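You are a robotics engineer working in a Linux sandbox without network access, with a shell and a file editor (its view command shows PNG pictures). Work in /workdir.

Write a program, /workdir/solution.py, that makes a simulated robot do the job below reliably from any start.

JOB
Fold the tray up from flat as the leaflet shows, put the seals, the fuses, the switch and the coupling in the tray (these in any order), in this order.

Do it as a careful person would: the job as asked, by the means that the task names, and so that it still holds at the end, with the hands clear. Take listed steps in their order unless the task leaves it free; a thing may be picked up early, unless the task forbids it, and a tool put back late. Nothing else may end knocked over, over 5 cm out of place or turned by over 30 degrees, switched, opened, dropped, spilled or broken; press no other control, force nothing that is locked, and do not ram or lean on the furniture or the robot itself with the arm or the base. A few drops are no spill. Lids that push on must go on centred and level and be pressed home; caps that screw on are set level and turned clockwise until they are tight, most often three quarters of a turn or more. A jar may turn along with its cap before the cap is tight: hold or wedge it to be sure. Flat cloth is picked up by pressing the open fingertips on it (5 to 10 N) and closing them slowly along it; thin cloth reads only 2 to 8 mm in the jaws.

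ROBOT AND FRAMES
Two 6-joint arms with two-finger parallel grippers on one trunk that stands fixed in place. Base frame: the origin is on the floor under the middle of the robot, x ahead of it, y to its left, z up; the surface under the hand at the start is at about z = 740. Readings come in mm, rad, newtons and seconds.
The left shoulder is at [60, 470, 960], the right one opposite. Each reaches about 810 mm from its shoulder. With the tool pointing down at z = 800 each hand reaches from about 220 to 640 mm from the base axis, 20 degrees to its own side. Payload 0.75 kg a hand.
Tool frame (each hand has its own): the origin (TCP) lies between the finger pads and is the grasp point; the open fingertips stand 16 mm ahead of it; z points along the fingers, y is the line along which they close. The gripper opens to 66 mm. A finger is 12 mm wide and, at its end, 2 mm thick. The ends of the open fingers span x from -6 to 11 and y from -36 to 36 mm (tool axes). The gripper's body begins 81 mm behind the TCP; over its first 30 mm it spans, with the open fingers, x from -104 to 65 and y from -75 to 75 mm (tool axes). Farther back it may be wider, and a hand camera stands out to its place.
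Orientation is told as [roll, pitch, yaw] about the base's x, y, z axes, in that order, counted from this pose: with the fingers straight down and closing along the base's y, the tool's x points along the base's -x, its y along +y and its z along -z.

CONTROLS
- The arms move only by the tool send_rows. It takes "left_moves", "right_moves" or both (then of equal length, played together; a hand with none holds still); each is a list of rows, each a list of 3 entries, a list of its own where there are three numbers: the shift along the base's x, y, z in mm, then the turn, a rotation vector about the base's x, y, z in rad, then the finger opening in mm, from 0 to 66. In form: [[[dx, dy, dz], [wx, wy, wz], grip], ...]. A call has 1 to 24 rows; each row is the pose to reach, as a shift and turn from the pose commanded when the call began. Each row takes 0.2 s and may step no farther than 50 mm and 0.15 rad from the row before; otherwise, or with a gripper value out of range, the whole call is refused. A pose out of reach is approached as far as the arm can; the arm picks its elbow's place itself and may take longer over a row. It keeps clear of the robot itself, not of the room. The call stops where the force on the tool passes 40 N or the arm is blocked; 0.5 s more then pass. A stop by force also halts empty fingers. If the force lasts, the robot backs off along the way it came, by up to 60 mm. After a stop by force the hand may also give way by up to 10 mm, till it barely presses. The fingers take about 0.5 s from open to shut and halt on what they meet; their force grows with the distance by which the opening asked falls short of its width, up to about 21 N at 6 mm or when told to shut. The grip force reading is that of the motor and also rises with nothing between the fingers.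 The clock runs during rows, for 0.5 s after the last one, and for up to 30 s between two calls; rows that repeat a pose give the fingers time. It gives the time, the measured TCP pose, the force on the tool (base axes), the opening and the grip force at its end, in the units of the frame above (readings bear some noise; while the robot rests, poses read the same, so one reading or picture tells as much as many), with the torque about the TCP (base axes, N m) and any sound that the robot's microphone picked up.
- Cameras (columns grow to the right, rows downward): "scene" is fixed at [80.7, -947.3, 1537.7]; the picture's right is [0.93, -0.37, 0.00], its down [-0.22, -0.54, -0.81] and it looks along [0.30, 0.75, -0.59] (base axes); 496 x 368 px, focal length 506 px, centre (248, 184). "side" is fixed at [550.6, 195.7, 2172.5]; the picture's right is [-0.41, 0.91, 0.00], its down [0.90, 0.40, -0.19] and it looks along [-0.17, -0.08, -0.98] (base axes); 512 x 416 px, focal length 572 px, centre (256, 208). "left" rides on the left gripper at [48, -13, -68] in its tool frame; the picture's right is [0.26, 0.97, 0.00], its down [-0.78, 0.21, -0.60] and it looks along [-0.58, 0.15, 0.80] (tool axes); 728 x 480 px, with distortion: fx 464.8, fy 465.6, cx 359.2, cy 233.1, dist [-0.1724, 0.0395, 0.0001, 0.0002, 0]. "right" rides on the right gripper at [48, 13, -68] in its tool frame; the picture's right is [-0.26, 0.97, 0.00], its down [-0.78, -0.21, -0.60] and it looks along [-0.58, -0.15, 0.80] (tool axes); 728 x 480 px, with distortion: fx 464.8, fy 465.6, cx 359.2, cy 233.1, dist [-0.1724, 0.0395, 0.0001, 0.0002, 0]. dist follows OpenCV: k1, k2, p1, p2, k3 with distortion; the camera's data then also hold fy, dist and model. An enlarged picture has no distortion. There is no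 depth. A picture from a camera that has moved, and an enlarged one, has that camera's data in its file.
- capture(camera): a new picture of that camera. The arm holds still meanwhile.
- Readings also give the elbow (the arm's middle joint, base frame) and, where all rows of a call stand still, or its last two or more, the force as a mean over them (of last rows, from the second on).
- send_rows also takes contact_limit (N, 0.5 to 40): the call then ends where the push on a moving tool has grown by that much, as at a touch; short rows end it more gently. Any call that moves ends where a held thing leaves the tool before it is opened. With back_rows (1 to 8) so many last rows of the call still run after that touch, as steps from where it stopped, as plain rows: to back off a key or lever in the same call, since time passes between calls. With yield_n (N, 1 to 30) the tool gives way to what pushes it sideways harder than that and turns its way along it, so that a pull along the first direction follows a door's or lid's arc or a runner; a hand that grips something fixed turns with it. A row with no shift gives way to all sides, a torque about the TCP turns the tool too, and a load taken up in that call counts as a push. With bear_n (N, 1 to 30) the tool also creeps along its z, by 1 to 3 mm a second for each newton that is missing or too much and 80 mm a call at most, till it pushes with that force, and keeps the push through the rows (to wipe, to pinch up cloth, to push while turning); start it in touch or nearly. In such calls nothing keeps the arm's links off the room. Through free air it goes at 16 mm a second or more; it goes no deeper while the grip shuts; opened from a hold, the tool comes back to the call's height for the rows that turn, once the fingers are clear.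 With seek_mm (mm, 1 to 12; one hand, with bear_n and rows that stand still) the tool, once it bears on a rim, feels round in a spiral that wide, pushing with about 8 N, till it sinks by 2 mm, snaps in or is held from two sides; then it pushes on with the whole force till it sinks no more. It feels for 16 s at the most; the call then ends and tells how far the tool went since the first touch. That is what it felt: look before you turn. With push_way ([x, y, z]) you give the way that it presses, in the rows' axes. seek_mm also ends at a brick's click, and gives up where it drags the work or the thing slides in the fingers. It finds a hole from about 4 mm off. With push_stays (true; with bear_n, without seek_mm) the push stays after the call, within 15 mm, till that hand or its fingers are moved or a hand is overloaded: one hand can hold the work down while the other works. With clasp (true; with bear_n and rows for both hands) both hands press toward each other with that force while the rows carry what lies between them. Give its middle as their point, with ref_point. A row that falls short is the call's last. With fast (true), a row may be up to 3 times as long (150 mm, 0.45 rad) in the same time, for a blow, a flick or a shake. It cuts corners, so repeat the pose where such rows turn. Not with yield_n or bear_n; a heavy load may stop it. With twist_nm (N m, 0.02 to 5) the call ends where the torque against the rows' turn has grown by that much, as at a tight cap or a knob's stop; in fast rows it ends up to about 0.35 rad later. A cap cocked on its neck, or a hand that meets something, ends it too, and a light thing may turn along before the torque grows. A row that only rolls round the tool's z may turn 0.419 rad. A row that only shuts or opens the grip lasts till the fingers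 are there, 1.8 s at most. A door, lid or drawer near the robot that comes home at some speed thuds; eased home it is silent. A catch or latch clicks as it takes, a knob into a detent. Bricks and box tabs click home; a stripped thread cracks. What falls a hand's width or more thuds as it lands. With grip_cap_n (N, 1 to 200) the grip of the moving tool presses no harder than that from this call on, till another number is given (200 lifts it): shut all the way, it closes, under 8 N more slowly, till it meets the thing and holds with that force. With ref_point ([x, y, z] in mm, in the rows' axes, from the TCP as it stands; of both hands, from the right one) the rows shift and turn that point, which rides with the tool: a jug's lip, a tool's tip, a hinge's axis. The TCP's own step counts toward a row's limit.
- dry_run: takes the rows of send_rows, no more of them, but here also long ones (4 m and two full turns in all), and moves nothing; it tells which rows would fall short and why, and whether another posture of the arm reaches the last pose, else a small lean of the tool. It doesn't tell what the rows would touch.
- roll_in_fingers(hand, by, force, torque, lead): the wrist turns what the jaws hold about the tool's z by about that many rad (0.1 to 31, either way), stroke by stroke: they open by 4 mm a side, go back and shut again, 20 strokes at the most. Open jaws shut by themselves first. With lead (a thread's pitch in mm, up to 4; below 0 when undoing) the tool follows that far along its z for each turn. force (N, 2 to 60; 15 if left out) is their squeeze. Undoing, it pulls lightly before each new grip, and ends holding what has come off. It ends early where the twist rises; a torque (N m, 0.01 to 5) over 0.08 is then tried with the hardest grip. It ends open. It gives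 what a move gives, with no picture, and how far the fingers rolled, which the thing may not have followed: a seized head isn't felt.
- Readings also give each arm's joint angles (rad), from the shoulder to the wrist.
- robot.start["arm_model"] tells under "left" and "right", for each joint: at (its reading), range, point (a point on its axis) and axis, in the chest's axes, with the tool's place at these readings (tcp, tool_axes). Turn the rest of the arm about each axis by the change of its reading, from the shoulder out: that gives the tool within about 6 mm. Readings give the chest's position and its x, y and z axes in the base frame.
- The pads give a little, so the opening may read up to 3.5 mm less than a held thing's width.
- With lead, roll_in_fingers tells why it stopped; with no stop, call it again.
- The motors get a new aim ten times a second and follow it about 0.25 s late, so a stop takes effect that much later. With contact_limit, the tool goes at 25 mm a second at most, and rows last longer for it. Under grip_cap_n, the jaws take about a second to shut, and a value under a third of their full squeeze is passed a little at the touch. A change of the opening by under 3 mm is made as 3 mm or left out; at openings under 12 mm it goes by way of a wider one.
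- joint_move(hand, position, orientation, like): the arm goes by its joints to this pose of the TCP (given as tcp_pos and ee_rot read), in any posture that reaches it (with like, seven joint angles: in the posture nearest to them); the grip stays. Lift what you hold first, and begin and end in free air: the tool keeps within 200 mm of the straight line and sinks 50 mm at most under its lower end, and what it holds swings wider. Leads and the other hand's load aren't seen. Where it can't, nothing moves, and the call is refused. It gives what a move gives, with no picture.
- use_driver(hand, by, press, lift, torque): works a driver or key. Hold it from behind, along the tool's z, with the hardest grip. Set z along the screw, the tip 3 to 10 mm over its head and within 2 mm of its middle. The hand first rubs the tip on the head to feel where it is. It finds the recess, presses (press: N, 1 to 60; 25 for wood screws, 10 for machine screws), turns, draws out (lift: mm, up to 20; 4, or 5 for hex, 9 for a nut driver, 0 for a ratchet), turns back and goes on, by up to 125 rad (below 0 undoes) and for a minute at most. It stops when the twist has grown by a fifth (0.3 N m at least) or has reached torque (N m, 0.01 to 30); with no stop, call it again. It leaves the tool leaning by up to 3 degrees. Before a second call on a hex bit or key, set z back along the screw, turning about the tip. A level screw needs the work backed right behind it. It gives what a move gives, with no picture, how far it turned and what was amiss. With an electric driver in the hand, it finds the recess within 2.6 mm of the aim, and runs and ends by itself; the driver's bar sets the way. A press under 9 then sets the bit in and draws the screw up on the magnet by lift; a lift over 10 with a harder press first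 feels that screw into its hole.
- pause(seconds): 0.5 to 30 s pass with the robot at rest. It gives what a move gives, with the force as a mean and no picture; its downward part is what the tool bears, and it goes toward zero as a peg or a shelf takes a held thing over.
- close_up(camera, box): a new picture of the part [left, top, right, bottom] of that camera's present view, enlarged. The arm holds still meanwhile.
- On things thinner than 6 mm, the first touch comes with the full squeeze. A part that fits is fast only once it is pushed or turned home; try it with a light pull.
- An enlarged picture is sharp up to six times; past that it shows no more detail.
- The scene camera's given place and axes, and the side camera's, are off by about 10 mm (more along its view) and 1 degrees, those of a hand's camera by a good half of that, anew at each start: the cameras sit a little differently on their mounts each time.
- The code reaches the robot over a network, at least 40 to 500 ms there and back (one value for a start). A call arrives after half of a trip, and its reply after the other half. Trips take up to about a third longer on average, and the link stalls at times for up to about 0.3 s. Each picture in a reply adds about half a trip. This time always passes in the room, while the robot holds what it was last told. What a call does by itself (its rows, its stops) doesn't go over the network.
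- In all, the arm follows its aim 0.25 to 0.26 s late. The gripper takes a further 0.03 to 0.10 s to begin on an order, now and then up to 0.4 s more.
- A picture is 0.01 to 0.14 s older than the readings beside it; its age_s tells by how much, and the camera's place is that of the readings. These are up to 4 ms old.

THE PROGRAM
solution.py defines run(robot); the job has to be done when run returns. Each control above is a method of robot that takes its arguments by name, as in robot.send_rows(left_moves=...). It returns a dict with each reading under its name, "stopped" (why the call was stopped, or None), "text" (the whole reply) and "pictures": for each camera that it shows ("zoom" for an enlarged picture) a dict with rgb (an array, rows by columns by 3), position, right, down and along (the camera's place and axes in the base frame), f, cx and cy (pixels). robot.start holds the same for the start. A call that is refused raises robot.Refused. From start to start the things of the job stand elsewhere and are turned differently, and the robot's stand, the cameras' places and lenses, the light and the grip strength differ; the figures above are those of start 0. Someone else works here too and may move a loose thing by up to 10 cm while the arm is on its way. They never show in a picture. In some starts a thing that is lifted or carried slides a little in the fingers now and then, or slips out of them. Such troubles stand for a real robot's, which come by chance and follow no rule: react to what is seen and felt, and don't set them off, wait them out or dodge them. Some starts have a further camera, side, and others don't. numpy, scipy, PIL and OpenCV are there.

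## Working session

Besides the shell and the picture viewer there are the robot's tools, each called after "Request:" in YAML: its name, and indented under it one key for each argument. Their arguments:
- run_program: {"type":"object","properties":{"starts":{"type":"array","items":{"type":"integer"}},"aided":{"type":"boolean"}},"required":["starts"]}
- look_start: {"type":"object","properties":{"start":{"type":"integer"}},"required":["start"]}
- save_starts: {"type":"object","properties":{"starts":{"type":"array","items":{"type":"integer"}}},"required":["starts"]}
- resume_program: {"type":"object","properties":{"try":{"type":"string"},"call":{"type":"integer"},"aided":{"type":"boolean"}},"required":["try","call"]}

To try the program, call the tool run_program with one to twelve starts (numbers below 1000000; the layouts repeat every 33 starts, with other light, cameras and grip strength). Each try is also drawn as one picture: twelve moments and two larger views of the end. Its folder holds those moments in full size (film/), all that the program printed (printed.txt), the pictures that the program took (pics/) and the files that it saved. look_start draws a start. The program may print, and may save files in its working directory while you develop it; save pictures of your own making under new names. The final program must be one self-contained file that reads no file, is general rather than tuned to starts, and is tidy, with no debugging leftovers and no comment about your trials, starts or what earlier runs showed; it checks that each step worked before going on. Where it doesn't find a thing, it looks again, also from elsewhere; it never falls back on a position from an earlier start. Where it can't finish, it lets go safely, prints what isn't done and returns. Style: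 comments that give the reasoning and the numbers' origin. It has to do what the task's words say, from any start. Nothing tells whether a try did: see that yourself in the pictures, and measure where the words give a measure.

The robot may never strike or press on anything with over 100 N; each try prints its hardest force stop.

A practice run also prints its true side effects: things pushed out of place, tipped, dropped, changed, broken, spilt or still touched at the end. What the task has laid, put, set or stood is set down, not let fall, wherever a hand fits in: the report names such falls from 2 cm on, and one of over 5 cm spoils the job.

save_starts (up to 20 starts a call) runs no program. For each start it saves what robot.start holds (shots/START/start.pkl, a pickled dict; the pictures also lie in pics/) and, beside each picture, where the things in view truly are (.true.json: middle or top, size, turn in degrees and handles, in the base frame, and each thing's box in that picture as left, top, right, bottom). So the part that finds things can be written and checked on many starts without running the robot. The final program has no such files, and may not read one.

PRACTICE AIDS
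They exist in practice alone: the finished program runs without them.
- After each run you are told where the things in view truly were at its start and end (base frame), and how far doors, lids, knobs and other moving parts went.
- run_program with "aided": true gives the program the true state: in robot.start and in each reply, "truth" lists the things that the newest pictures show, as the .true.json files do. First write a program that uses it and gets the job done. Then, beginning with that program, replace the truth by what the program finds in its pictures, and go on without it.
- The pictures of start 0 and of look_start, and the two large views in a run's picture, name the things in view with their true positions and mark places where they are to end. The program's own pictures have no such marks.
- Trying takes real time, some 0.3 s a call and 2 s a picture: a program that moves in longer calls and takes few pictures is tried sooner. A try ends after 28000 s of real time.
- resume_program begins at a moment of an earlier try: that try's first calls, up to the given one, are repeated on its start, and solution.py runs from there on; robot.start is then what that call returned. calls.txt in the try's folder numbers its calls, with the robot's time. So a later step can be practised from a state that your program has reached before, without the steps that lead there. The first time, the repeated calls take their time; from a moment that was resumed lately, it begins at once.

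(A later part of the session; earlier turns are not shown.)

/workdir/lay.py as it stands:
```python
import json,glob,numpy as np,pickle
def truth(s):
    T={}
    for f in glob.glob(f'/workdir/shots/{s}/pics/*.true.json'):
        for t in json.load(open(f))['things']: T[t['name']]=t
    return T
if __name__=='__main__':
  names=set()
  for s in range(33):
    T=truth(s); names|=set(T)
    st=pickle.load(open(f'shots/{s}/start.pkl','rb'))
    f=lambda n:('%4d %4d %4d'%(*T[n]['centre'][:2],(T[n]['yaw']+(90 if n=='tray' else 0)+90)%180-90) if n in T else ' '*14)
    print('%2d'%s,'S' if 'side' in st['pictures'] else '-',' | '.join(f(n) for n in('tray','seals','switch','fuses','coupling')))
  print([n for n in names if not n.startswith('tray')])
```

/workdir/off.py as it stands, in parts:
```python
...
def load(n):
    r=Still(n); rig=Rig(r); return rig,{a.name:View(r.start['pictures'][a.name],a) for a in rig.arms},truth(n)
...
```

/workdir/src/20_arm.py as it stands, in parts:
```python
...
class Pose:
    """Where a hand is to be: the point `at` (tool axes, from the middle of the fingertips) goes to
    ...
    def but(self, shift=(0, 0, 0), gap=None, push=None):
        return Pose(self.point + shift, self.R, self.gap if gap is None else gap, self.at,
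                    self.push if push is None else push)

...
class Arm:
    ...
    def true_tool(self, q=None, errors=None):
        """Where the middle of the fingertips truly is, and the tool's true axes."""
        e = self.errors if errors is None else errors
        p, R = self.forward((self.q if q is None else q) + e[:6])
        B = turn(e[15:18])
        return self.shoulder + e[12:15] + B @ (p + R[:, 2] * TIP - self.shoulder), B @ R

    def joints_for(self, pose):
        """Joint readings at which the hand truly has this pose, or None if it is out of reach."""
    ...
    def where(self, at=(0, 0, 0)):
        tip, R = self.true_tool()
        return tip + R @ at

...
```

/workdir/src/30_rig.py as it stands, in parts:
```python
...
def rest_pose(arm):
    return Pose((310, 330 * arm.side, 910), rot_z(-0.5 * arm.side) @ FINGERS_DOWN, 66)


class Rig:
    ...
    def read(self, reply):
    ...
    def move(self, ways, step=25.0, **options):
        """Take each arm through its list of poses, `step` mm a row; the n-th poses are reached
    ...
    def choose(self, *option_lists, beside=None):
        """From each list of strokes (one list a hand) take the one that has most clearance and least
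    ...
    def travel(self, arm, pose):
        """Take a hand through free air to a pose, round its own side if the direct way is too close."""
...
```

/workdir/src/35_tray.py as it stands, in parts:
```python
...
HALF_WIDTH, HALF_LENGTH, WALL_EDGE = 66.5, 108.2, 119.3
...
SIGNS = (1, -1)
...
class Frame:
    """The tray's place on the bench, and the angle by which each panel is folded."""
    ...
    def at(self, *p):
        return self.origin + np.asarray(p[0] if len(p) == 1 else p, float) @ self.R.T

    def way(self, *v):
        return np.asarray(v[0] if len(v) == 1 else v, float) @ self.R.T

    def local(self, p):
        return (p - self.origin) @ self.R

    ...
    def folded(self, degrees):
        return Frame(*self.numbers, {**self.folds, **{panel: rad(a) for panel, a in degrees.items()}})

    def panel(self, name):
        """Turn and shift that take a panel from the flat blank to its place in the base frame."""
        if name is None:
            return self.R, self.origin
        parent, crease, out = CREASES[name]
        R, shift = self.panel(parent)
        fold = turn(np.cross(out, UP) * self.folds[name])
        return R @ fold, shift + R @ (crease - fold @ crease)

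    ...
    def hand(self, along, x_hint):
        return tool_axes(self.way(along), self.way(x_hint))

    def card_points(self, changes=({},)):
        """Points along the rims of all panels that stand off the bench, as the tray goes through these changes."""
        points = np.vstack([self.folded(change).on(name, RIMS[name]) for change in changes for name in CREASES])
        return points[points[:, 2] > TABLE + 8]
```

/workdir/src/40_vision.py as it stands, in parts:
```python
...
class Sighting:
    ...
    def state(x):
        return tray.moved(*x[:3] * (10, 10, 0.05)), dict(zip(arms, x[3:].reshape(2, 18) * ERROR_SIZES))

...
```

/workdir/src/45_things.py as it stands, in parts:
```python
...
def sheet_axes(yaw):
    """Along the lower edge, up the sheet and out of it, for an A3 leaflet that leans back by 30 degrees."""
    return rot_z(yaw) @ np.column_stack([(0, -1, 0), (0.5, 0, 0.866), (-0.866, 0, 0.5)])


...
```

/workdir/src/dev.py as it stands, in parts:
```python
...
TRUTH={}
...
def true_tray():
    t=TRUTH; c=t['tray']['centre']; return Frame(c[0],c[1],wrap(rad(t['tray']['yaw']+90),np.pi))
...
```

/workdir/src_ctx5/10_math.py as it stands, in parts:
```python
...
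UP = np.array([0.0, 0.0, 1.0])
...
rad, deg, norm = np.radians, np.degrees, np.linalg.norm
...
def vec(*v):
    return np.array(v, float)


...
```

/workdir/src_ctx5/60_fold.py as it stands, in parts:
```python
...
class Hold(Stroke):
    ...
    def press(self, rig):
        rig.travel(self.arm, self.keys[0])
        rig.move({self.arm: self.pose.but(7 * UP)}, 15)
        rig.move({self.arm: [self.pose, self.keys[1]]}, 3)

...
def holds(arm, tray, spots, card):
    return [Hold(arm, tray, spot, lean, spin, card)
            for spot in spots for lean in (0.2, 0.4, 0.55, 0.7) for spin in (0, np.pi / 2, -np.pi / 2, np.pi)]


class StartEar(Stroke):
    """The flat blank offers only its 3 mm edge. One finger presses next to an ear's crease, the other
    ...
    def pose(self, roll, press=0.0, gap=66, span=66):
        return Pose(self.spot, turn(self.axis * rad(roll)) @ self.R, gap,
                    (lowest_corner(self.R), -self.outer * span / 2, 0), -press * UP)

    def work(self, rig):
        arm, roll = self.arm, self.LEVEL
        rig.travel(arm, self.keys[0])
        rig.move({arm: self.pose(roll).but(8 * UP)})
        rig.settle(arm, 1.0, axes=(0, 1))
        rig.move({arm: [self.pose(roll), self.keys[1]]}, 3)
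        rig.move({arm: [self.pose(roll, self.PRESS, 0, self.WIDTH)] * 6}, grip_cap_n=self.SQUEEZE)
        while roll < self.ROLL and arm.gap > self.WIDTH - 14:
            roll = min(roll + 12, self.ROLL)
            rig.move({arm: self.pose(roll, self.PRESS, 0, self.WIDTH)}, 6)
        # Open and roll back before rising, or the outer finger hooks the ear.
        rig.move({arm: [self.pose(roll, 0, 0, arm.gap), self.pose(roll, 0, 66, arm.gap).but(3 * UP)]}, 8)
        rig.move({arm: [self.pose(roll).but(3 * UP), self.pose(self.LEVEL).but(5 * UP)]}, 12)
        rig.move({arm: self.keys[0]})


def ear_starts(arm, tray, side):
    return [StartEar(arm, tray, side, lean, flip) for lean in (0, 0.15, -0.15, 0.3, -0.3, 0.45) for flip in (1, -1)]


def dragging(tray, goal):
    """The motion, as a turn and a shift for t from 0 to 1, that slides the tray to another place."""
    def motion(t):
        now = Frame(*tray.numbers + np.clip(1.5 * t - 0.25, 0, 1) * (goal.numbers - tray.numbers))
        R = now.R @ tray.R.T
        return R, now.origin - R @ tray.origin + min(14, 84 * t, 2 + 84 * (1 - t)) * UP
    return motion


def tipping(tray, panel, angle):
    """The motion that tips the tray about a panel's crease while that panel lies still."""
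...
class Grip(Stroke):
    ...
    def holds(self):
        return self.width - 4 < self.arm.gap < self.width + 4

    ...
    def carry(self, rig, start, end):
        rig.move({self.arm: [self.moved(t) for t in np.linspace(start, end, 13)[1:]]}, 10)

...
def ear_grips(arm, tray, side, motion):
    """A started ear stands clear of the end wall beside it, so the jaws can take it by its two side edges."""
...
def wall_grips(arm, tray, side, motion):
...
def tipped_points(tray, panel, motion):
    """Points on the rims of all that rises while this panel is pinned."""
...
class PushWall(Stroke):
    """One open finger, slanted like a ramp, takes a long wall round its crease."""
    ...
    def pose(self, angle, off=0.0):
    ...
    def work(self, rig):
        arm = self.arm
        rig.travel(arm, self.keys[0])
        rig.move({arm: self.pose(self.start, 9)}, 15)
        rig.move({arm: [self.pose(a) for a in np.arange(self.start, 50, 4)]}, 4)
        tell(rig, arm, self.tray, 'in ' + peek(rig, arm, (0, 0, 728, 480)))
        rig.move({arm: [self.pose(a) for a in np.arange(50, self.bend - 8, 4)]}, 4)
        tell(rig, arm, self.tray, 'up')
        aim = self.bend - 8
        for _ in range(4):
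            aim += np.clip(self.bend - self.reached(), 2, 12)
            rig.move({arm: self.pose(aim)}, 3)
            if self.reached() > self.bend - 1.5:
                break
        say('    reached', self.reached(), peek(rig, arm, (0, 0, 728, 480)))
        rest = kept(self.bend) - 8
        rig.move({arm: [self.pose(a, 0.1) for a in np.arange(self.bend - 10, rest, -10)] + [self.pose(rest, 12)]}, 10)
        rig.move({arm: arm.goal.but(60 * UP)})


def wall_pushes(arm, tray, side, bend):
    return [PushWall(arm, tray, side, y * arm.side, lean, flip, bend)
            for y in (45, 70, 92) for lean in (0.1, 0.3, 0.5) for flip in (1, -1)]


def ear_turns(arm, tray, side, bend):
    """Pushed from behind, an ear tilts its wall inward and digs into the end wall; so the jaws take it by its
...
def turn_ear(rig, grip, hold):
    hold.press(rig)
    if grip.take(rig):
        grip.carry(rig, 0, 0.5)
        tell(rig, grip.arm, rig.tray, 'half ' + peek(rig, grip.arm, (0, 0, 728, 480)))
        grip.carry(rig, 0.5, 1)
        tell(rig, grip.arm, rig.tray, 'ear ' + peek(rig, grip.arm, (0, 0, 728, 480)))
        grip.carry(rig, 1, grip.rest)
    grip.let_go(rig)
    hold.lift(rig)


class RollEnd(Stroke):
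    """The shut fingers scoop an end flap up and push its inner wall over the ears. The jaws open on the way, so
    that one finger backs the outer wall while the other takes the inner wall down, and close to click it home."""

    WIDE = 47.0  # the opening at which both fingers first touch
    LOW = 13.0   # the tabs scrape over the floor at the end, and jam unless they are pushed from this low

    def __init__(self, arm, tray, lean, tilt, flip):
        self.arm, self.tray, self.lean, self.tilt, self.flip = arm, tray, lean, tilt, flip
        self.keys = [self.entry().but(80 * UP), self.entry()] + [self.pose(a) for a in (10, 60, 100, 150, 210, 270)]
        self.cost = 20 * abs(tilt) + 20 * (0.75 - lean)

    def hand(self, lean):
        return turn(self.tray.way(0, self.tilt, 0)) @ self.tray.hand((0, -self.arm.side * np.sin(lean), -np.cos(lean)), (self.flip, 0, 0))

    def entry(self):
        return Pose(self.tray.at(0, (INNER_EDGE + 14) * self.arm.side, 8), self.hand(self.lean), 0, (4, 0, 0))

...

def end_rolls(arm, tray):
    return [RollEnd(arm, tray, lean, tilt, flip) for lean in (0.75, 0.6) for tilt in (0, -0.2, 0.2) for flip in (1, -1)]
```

```bash
cd /workdir; python3 - <<'E'
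import pickle,numpy as np
T=pickle.load(open('truth33.pkl','rb'))
print(type(T), list(T[0].keys()) if isinstance(T[0],dict) else T[0])
for s in range(33):
    t=T[s]
    f=lambda n:('%4d %4d %3d'%(*t[n]['centre'][:2],(t[n]['yaw']+(90 if n=='tray' else 0)+90)%180-90) if n in t else ' '*13)
    print('%2d'%s,'|'.join(f(n) for n in('tray','seals','switch','fuses','coupling')))
for k,v in T[0].items():
    if not k.startswith('tray ') : print(k,{a:b for a,b in v.items() if a not in('box','name')})
E
```

```text
<class 'dict'> ['tray', 'seals', 'tray inside', 'fuses', 'switch', 'coupling', 'tray right front ear', 'tray right outer wall', 'tray right wall top', 'tray right inner wall', 'tray front wall', 'tray left back ear', 'tray right back ear', 'tray left wall top', 'tray left outer wall', 'tray left inner wall']
 0  360   79  17| 299  489  59| 433  313  56| 402 -239   0| 534 -180  57
 1  364   57 -14| 418  363  13| 518  319 -18| 250 -288  38| 505  -98  72
 2  399   35 -40| 372  425 -13| 497  349  36| 481 -227  60| 664 -106 -17
 3  451  -90 -16| 513  277  57| 628  232  50| 546 -434  80| 542 -265   1
 4  385   -5  34| 366  302 -14| 551   65  89| 564 -266 -87| 360 -326  -6
 5  411  -79   0| 314  186  46| 495  145 -74| 548 -260  23| 394 -505 -46
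 6  406 -120 -25| 350  174 -68| 550  310 -70| 572 -252 -65| 429 -392 -20
 7  509   64  -7| 320  360 -40| 491  448 -87| 399 -297  44| 621 -264 -29
 8  437   -8 -20| 487  282 -19| 380  268  39| 518 -246   8| 412 -318  88
 9  426  129 -19| 420  408  78| 272  302 -90| 470 -237 -18| 307 -188   7
10  418 -101  -3| 436  340 -34| 341  322  82| 600 -397   8| 535 -285   2
11  339    9 -31| 466  466 -53| 453  372 -34| 481 -242  68| 349 -350  -1
12  332   80 -17| 339  475 -53| 237  308  11| 474 -283  15| 330 -196  63
13  477   62   6| 382  340   1| 642  274 -83| 617 -148  25| 470 -267 -61
14  451  -55   9| 632  309 -65| 621  100  63| 623 -269 -17| 452 -416 -56
15  455   96  -9| 382  374 -65| 633  291   7| 449 -244  27| 368 -325  37
16  460  -21   5| 441  347 -50| 628  357  -1| 619 -258  23| 367 -262 -30
17  455  -51  -9| 294  100  45| 393  269  37| 256 -283   6| 545 -306 -80
18  378  -71   4| 313  350 -82| 432  202  26| 353 -377  73| 537 -371  19
19  339  -47  18| 510  229  68| 316  307  77| 541 -133  -9| 323 -337 -29
20  378  -35 -35| 376  270 -26| 509  271  18| 510 -322  15| 301 -320  30
21  401  -96 -31| 445  341 -16| 411  252 -47| 375 -440 -84| 557 -106  30
22  473   38   4| 316  250 -49| 500  326  60| 443 -245  50| 532 -247  64
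23  406  -23  28| 401  344 -40| 596  109 -19| 312 -364  64| 623 -299  77
24  411  -25 -18| 365  331 -52| 616  248 -19| 623 -128 -28| 429 -273  67
25  398   55 -16| 264  330 -76| 429  322 -62| 340 -246 -32| 473 -168 -84
26  431   26  -5| 423  348  12| 309  247 -72| 231 -321  67| 499 -200 -30
27  374  -93  18| 400  212 -63| 543   74 -80| 523 -390  45| 328 -324 -51
28  336    2  -3| 235  368  68| 467  201 -29| 249 -272 -33| 213 -202  66
29  284   45 -14| 366  378  69| 218  285 -22| 292 -281 -49| 498  -45  53
30  350   -1  24| 395  237 -47| 591  276 -20| 490 -268 -26| 288 -280   6
31  467 -146  28| 455  216 -38| 341  193  84| 512 -468 -54| 305 -204 -43
32  363   12 -18| 394  312  68| 269  280 -62| 224 -287 -39| 503  -32  -7
tray {'centre': [360.0, 79.0, 741.0], 'size': [216.0, 133.0, 3.0], 'yaw': -73.0, 'tilt': 0, 'foot_top_z': [740.0, 743.0]}
seals {'centre': [299.0, 489.0, 751.0], 'size': [70.0, 45.0, 22.0], 'yaw': 59.0, 'tilt': 0, 'foot_top_z': [740.0, 762.0]}
fuses {'centre': [402.0, -239.0, 750.0], 'size': [55.0, 34.0, 20.0], 'yaw': -180.0, 'tilt': 0, 'foot_top_z': [740.0, 760.0]}
switch {'centre': [433.0, 313.0, 752.0], 'size': [73.0, 30.0, 24.0], 'yaw': -124.0, 'tilt': 0, 'foot_top_z': [740.0, 764.0]}
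coupling {'centre': [534.0, -180.0, 755.0], 'size': [34.0, 34.0, 30.0], 'yaw': -123.0, 'tilt': 0, 'foot_top_z': [740.0, 770.0]}
```

```bash
cd /workdir; cp -r src src_ctx6; python3 - <<'E'
import re
s=open('src/60_fold.py').read()
# drop the temporary print lines
s='\n'.join(l for l in s.split('\n') if not re.match(r'\s*(say|tell)\(',l))
s=s.replace('''def dragging(tray, goal):
    """The motion, as a turn and a shift for t from 0 to 1, that slides the tray to another place."""
    def motion(t):
        now = Frame(*tray.numbers + np.clip(1.5 * t - 0.25, 0, 1) * (goal.numbers - tray.numbers))
        R = now.R @ tray.R.T
        return R, now.origin - R @ tray.origin + min(14, 84 * t, 2 + 84 * (1 - t)) * UP
''','''def dragging(tray, goal, lift):
    """The motion, as a turn and a shift for t from 0 to 1, that slides the tray to another place."""
    def motion(t):
        now = Frame(*tray.numbers + np.clip(1.5 * t - 0.25, 0, 1) * (goal.numbers - tray.numbers))
        R = now.R @ tray.R.T
        return R, now.origin - R @ tray.origin + lift * min(1, 6 * t, 0.15 + 6 * (1 - t)) * UP
''')
i=s.index('    def work(self, rig):\n        arm = self.arm\n        rig.travel(arm, self.keys[0])\n        rig.move({arm: [self.entry()')
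j=s.index('def end_rolls')
s=s[:i]+'''    def pinch(self, lean, height):
        """The shut jaws sit astride the doubled wall, their tips at this height, and lean inward about its top."""
        end, depth = self.arm.side, self.TOP - height
        R = self.hand(-lean)
        gap = self.THICK * np.cos(lean) + (depth + self.THICK * np.sin(lean)) * np.tan(lean)
        outer = np.sign(R[:, 1] @ self.tray.way(0, end, 0))
        return Pose(self.tray.at(0, (HALF_LENGTH + 1.1) * end, self.TOP), R, 0, (4, outer * gap / 2, -depth), -6 * UP)

    def work(self, rig, hold):
        arm = self.arm
        hold.press(rig)
        rig.travel(arm, self.keys[0])
        rig.move({arm: [self.entry(), self.pose(5)]}, 12)
        rig.move({arm: [self.pose(s) for s in range(10, 136, 5)]}, 12, grip_cap_n=200)
        rig.clicks = 0
        try:
            # In one call: between two, the robot would take the closing fold for a thing that slips out.
            rig.move({arm: [self.pose(s) for s in range(144, 271, 7)] + [Pose(self.pose(270).tip, self.hand(0))] * 3}, 30)
        except Slipped:
            pass
        hold.lift(rig)
        # The tabs now stand on the floor just short of their slots. Leaning the jaws levers them on, and down.
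        rig.move({arm: [arm.goal] * 3}, grip_cap_n=12)
        height = self.tray.local(arm.where())[2]
        for lean in (0, 4, 8, 12, 16, 20):
            if rig.clicks < 2 and arm.gap < 22:
                rig.move({arm: self.pinch(rad(lean), height)}, 4)
        open_ = Pose(*arm.true_tool(), 34)
        rig.move({arm: [open_] * 3})
        rig.move({arm: Pose(open_.tip + 80 * UP, open_.R, 34)}, 15)
        return rig.clicks > 0


'''+s[j:]
s=s.replace('''    LOW = 13.0   # the tabs scrape over the floor at the end, and jam unless they are pushed from this low
''','''    LOW = 13.0   # the tabs scrape over the floor at the end, and jam unless they are pushed from this low
    TOP, THICK = 54.7, 9.4  # the height and thickness of the doubled wall
''')
s=s.replace('''    def work(self, rig):
        arm = self.arm
        rig.travel(arm, self.keys[0])
        rig.move({arm: self.pose(self.start, 9)}, 15)''','''    def work(self, rig, hold):
        arm = self.arm
        hold.press(rig)
        rig.travel(arm, self.keys[0])
        rig.move({arm: self.pose(self.start, 9)}, 15)''')
s=s.replace('''        rig.move({arm: arm.goal.but(60 * UP)})
''','''        rig.move({arm: arm.goal.but(60 * UP)})
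        hold.lift(rig)
''')
s=s.replace('''        grip.carry(rig, 0, 0.5)
        grip.carry(rig, 0.5, 1)
''','''        grip.carry(rig, 0, 0.5)
        grip.carry(rig, 0.5, 1)
''')
open('src/60_fold.py','w').write(s)
E
cat > src/65_plan.py <<'E'
# ---------------------------------------------------------------- what to fold next

# Degrees from which a panel counts as started (a finger gets at it), as standing, as turned in.
STARTED, STANDING, TURNED = 7.0, 80.0, 62.0
ROOMY = 5.0  # the score from which a step is taken without looking for a better way


class Step:
    """A planned step: its strokes, their score, and the tray that it should leave behind."""

    def __init__(self, name, work, choice, after):
        self.name, self.work, (self.score, self.strokes), self.after = name, work, choice, after


def best(steps):
    return max(steps, key=lambda step: step.score, default=Step("go on", None, (-np.inf, None), None))


def floor_holds(arm, tray, x, ys, card):
    return holds(arm, tray, [(x, y * arm.side) for y in ys], card)


def handles(arm, tray, motion, sides=SIGNS):
    """Grips on the standing walls, or else on the ears that are started."""
    walls = [side for side in sides if tray.angle("wall", side) > STANDING]
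    ears = [side for side in sides if tray.angle("wall", side) < STARTED < tray.angle("ear", side, arm.side)]
    return ([grip for side in walls for grip in wall_grips(arm, tray, side, motion)]
            or [grip for side in ears for grip in ear_grips(arm, tray, side, motion)])


def plan_slide(rig, tray, place):
    after = Frame(*place.numbers, tray.folds)
    # A blank that is held by an ear is lifted there, so that the fingertips don't scrape along the bench.
    lift = 1 if max(tray.angle("wall", side) for side in SIGNS) > STANDING else 14
    return best(Step("slide the tray within reach", drag, rig.choose(handles(arm, tray, dragging(tray, after, lift))), after)
                for arm in rig.arms)


def plan_wall_tip(rig, tray, side):
    wall, steps = ("wall", side), []
    motion = tipping(tray, wall, 52)
    for arm in rig.arms:
        grips, other = handles(arm, tray, motion, [-side]), rig.other(arm)
        if grips:
            pins = floor_holds(other, tray, 88 * side, (-10, 20, 50, 80), tipped_points(tray, wall, motion))
            steps.append(Step("lift a long wall", tip_up, rig.choose(grips, pins), tray.folded({wall: 22})))
    return best(steps)


def plan_wall_push(rig, tray, side):
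    wall, bend = ("wall", side), 160
    card = tray.card_points([{wall: a} for a in (90, 125, bend)])
    # On the way up the ears drag on the bench and are bent outward.
    after = tray.folded({wall: 88, **{("ear", side, end): -36 for end in SIGNS}})
    return best(Step("stand a long wall up", PushWall.work,
                     rig.choose(wall_pushes(arm, tray, side, bend), floor_holds(rig.other(arm), tray, -12 * side, (10, 30, 50), card)), after)
                for arm in rig.arms)


def plan_ear_turn(rig, tray, arm, side):
    pins = floor_holds(rig.other(arm), tray, 0, (10, 40, 70), tray.card_points())
    return Step("turn an ear in", turn_ear, rig.choose(ear_turns(arm, tray, side, 153), pins), tray.folded({("ear", side, arm.side): 80}))


def plan_end(rig, tray, arm):
    end, other = arm.side, rig.other(arm)
    outer = "outer", end
    if tray.angle(*outer) < STARTED:
        motion = tipping(tray, outer, 38)
        pins = floor_holds(arm, tray, 0, [135], tipped_points(tray, outer, motion))
        return Step("lift an end wall", tip_up, rig.choose(handles(other, tray, motion), pins), tray.folded({outer: 16}))
    after = tray.folded({outer: 90, ("top", end): 79, ("inner", end): 100, **{("ear", side, end): 90 for side in SIGNS}})
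    return Step("roll an end wall over the ears", RollEnd.work,
                rig.choose(end_rolls(arm, tray), floor_holds(other, tray, 0, (10, 40, 60), tray.card_points())), after)


def near(tray, place):
    return norm(tray.origin - place.origin) < 22 and abs(tray.yaw - place.yaw) < rad(7)


def plan_first_wall(rig, tray, place):
    """While the blank is flat, only a started ear gives a hold: to slide it to its place, and to tip it."""
    def by_ear(tray):
        if near(tray, place):
            return best(plan_wall_tip(rig, tray, side) for side in SIGNS)
        return plan_slide(rig, tray, place)
    direct = by_ear(tray)
    if direct.score > 0:
        return direct
    starts = []
    for arm, side in itertools.product(rig.arms, SIGNS):
        if tray.angle("ear", side, arm.side) < STARTED:
            step = Step("lift an ear", StartEar.work, rig.choose(ear_starts(arm, tray, side)), tray.folded({("ear", side, arm.side): 12}))
            if step.score > -np.inf:
                step.score = min(step.score, by_ear(step.after).score)
                starts.append(step)
    return best([direct] + starts)


def plan_fold(rig, tray, place):
    """The next step in the leaflet's order: long walls, ears, end walls. None when the tray is done."""
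    walls = [side for side in SIGNS if tray.angle("wall", side) < STANDING]
    lifted = [side for side in walls if tray.angle("wall", side) > STARTED]
    arms = [arm for arm in rig.arms if not tray.shut(arm.side)]
    ears = [(arm, side) for arm in arms for side in SIGNS if tray.angle("ear", side, arm.side) < TURNED]
    if lifted:
        step = plan_wall_push(rig, tray, lifted[0])
    elif len(walls) == 2:
        return plan_first_wall(rig, tray, place)
    elif walls:
        step = plan_wall_tip(rig, tray, walls[0])
    elif ears:
        step = plan_ear_turn(rig, tray, *ears[0])
    elif arms:
        step = plan_end(rig, tray, arms[0])
    else:
        return None
    return step if step.score > ROOMY or near(tray, place) else best([step, plan_slide(rig, tray, place)])


def forecast(rig, tray, place):
    """All the steps that fold the tray if each goes as planned, up to one that can't be done."""
    steps = []
    while tray and len(steps) < 20:
        step = plan_fold(rig, tray, place)
        steps += [step] if step else []
        tray = step.after if step and step.strokes else None
    return steps
E
python3 - <<'E'
s=open('/workdir/src/35_tray.py').read()
s=s.replace('''    def panel(self, name):''','''    def angle(self, *name):
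        return deg(self.folds[name])

    def shut(self, end):
        return self.angle("outer", end) > STANDING and self.angle("top", end) + self.angle("inner", end) > 170

    def panel(self, name):''')
open('/workdir/src/35_tray.py','w').write(s)
E
cat > d1.py <<'E'
from off import *
import time,sys
T=pickle.load(open('truth33.pkl','rb'))
rig,_,_=load(0)
for a in rig.arms: a.goal=rest_pose(a); a.goal_q=a.joints_for(a.goal)
for x,lx in((370,500),(385,520),(400,540),(400,700),(355,500)):
    rig.room.leaflet=vec(lx,0,742),sheet_axes(0)
    t0=time.time(); tray=Frame(x,0,0); st=forecast(rig,tray,tray)
    print(x,lx,'%.1fs'%(time.time()-t0),' '.join('%s:%.0f'%(s.name.split()[0]+s.name.split()[2],s.score) for s in st))
E
python3 d1.py
```

```text
370 500 1.8s liftear:12 liftlong:12 standlong:-11 liftlong:-6 standlong:-10 turnear:8 turnear:-5 turnear:8 turnear:-10 liftend:-10 rollend:8 liftend:-10 rollend:6
385 520 1.8s liftear:9 liftlong:9 standlong:-8 liftlong:1 standlong:0 turnear:8 turnear:-3 turnear:8 turnear:-10 liftend:-10 rollend:8 liftend:-10 rollend:6
400 540 1.6s liftear:8 liftlong:8 standlong:-5 liftlong:1 standlong:4 turnear:8 turnear:-3 turnear:8 turnear:-10 liftend:-10 rollend:8 liftend:-10 rollend:6
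400 700 1.6s liftear:8 liftlong:10 standlong:4 liftlong:2 standlong:3 turnear:8 turnear:-3 turnear:8 turnear:-10 liftend:-10 rollend:8 liftend:-10 rollend:6
355 500 0.9s liftear:3 liftlong:3 standlong:0 liftlong:-inf
```

```bash
cd /workdir; python3 - <<'E'
s=open('/workdir/src/65_plan.py').read()
s=s.replace('''ROOMY = 5.0  # the score from which a step is taken without looking for a better way
''','')
s=s.replace('''    if direct.score > 0:
        return direct''','''    if direct.strokes:
        return direct''')
s=s.replace("if step.score > -np.inf:","if step.strokes:")
s=s.replace("return best([direct] + starts)","return best([direct] + [step for step in starts if step.score > -np.inf])")
i=s.index('def plan_fold'); j=s.index('def forecast')
s=s[:i]+'''def plan_fold(rig, tray, place):
    """The next step in the leaflet's order: long walls, ears, end walls. None when the tray is done."""
    walls = [side for side in SIGNS if tray.angle("wall", side) < STANDING]
    lifted = [side for side in walls if tray.angle("wall", side) > STARTED]
    arms = [arm for arm in rig.arms if not tray.shut(arm.side)]
    ears = [(arm, side) for arm in arms for side in SIGNS if tray.angle("ear", side, arm.side) < TURNED]
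    if len(walls) == 2 and not lifted:
        return plan_first_wall(rig, tray, place)
    if not (walls or arms):
        return None

    def plan(tray):
        if walls:
            return plan_wall_push(rig, tray, lifted[0]) if lifted else plan_wall_tip(rig, tray, walls[0])
        return plan_ear_turn(rig, tray, *ears[0]) if ears else plan_end(rig, tray, arms[0])
    step = plan(tray)
    # A tray that has strayed is slid back if the step has much more room there.
    if step.score < 0 and plan(Frame(*place.numbers, tray.folds)).score > step.score + 12:
        return best([step, plan_slide(rig, tray, place)])
    return step


'''+s[j:]
open('/workdir/src/65_plan.py','w').write(s)
E
cat > d1.py <<'E'
from off import *
import time,sys
T=pickle.load(open('truth33.pkl','rb'))
rig,_,_=load(0)
for a in rig.arms: a.goal=rest_pose(a); a.goal_q=a.joints_for(a.goal)
for n in range(33):
    TRUTH.update(T[n]); tray=true_tray(); x=tray.numbers[0]
    rig.room.leaflet=vec(max(520,x+200),0,742),sheet_axes(0)
    t0=time.time(); st=forecast(rig,tray,Frame(np.clip(x,370,400),0,0))
    print(n,state(tray),'%.1fs'%(time.time()-t0),len(st),' '.join('%s:%s%.0f'%(s.name.split()[0]+s.name.split()[-1],s.strokes[0].arm.name[0] if s.strokes else '',s.score) for s in st[:-10] or st))
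E
python3 d1.py
```

```text
0 360.0 79.0 17.0  1.9s 14 liftear:l20 slidereach:l20 liftwall:l3 standup:l-10
1 364.0 57.0 -14.0  2.1s 14 liftear:l20 slidereach:l20 liftwall:l12 standup:l4
2 399.0 35.0 -40.0  1.5s 14 liftear:l20 slidereach:l20 liftwall:l8 standup:l3
3 451.0 -90.0 -16.0  1.6s 14 liftear:r20 slidereach:r20 liftwall:r8 standup:l3
4 385.0 -5.0 34.0  1.6s 14 liftear:r20 slidereach:r20 liftwall:r9 standup:l4
5 411.0 -79.0 0.0  1.6s 14 liftear:r20 slidereach:r20 liftwall:r8 standup:l3
6 406.0 -120.0 -25.0  1.5s 14 liftear:r20 slidereach:r20 liftwall:r10 standup:l4
7 509.0 64.0 -7.0  1.5s 14 liftear:l20 slidereach:l20 liftwall:l8 standup:l3
8 437.0 -8.0 -20.0  1.6s 14 liftear:l20 slidereach:l20 liftwall:l8 standup:l3
9 426.0 129.0 -19.0  1.5s 14 liftear:l20 slidereach:l20 liftwall:l8 standup:l3
10 418.0 -101.0 -3.0  1.4s 14 liftear:r20 slidereach:r20 liftwall:r8 standup:l3
11 339.0 9.0 -31.0  2.1s 14 liftear:l20 slidereach:l20 liftwall:l12 standup:l4
12 332.0 80.0 -17.0  1.8s 14 liftear:l20 slidereach:l20 liftwall:l3 standup:l-10
13 477.0 62.0 6.0  1.6s 14 liftear:l20 slidereach:l20 liftwall:l8 standup:l3
14 451.0 -55.0 9.0  1.6s 14 liftear:r20 slidereach:r20 liftwall:r8 standup:l3
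15 455.0 96.0 -9.0  1.5s 14 liftear:l20 slidereach:l20 liftwall:l8 standup:l3
16 460.0 -21.0 5.0  1.6s 14 liftear:r20 slidereach:r20 liftwall:r8 standup:l3
17 455.0 -51.0 -9.0  1.6s 14 liftear:r20 slidereach:r20 liftwall:r8 standup:l3
18 378.0 -71.0 4.0  1.9s 14 liftear:r20 slidereach:r20 liftwall:r10 standup:l4
19 339.0 -47.0 18.0  2.1s 14 liftear:r20 slidereach:r20 liftwall:r12 standup:l4
20 378.0 -35.0 -35.0  1.8s 14 liftear:l20 slidereach:l20 liftwall:l10 standup:l4
21 401.0 -96.0 -31.0  1.5s 14 liftear:r20 slidereach:r20 liftwall:r10 standup:l4
22 473.0 38.0 4.0  1.6s 14 liftear:l20 slidereach:l20 liftwall:l8 standup:l3
23 406.0 -23.0 28.0  1.5s 14 liftear:r20 slidereach:r20 liftwall:r8 standup:l3
24 411.0 -25.0 -18.0  1.6s 14 liftear:l20 slidereach:l20 liftwall:l8 standup:l3
25 398.0 55.0 -16.0  1.6s 14 liftear:l20 slidereach:l20 liftwall:l8 standup:l4
26 431.0 26.0 -5.0  1.5s 14 liftear:l20 slidereach:l20 liftwall:l8 standup:l3
27 374.0 -93.0 18.0  2.0s 14 liftear:r20 slidereach:r20 liftwall:r10 standup:l4
28 336.0 2.0 -3.0  1.9s 14 liftear:r16 slidereach:r20 liftwall:r3 standup:l-10
29 284.0 45.0 -14.0  1.8s 14 liftear:l20 slidereach:l20 liftwall:l3 standup:l-10
30 350.0 -1.0 24.0  1.9s 14 liftear:l20 slidereach:l20 liftwall:l3 standup:l-10
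31 467.0 -146.0 28.0  1.5s 14 liftear:r20 slidereach:r20 liftwall:r8 standup:l3
32 363.0 12.0 -18.0  2.1s 14 liftear:l20 slidereach:l20 liftwall:l12 standup:l4
```

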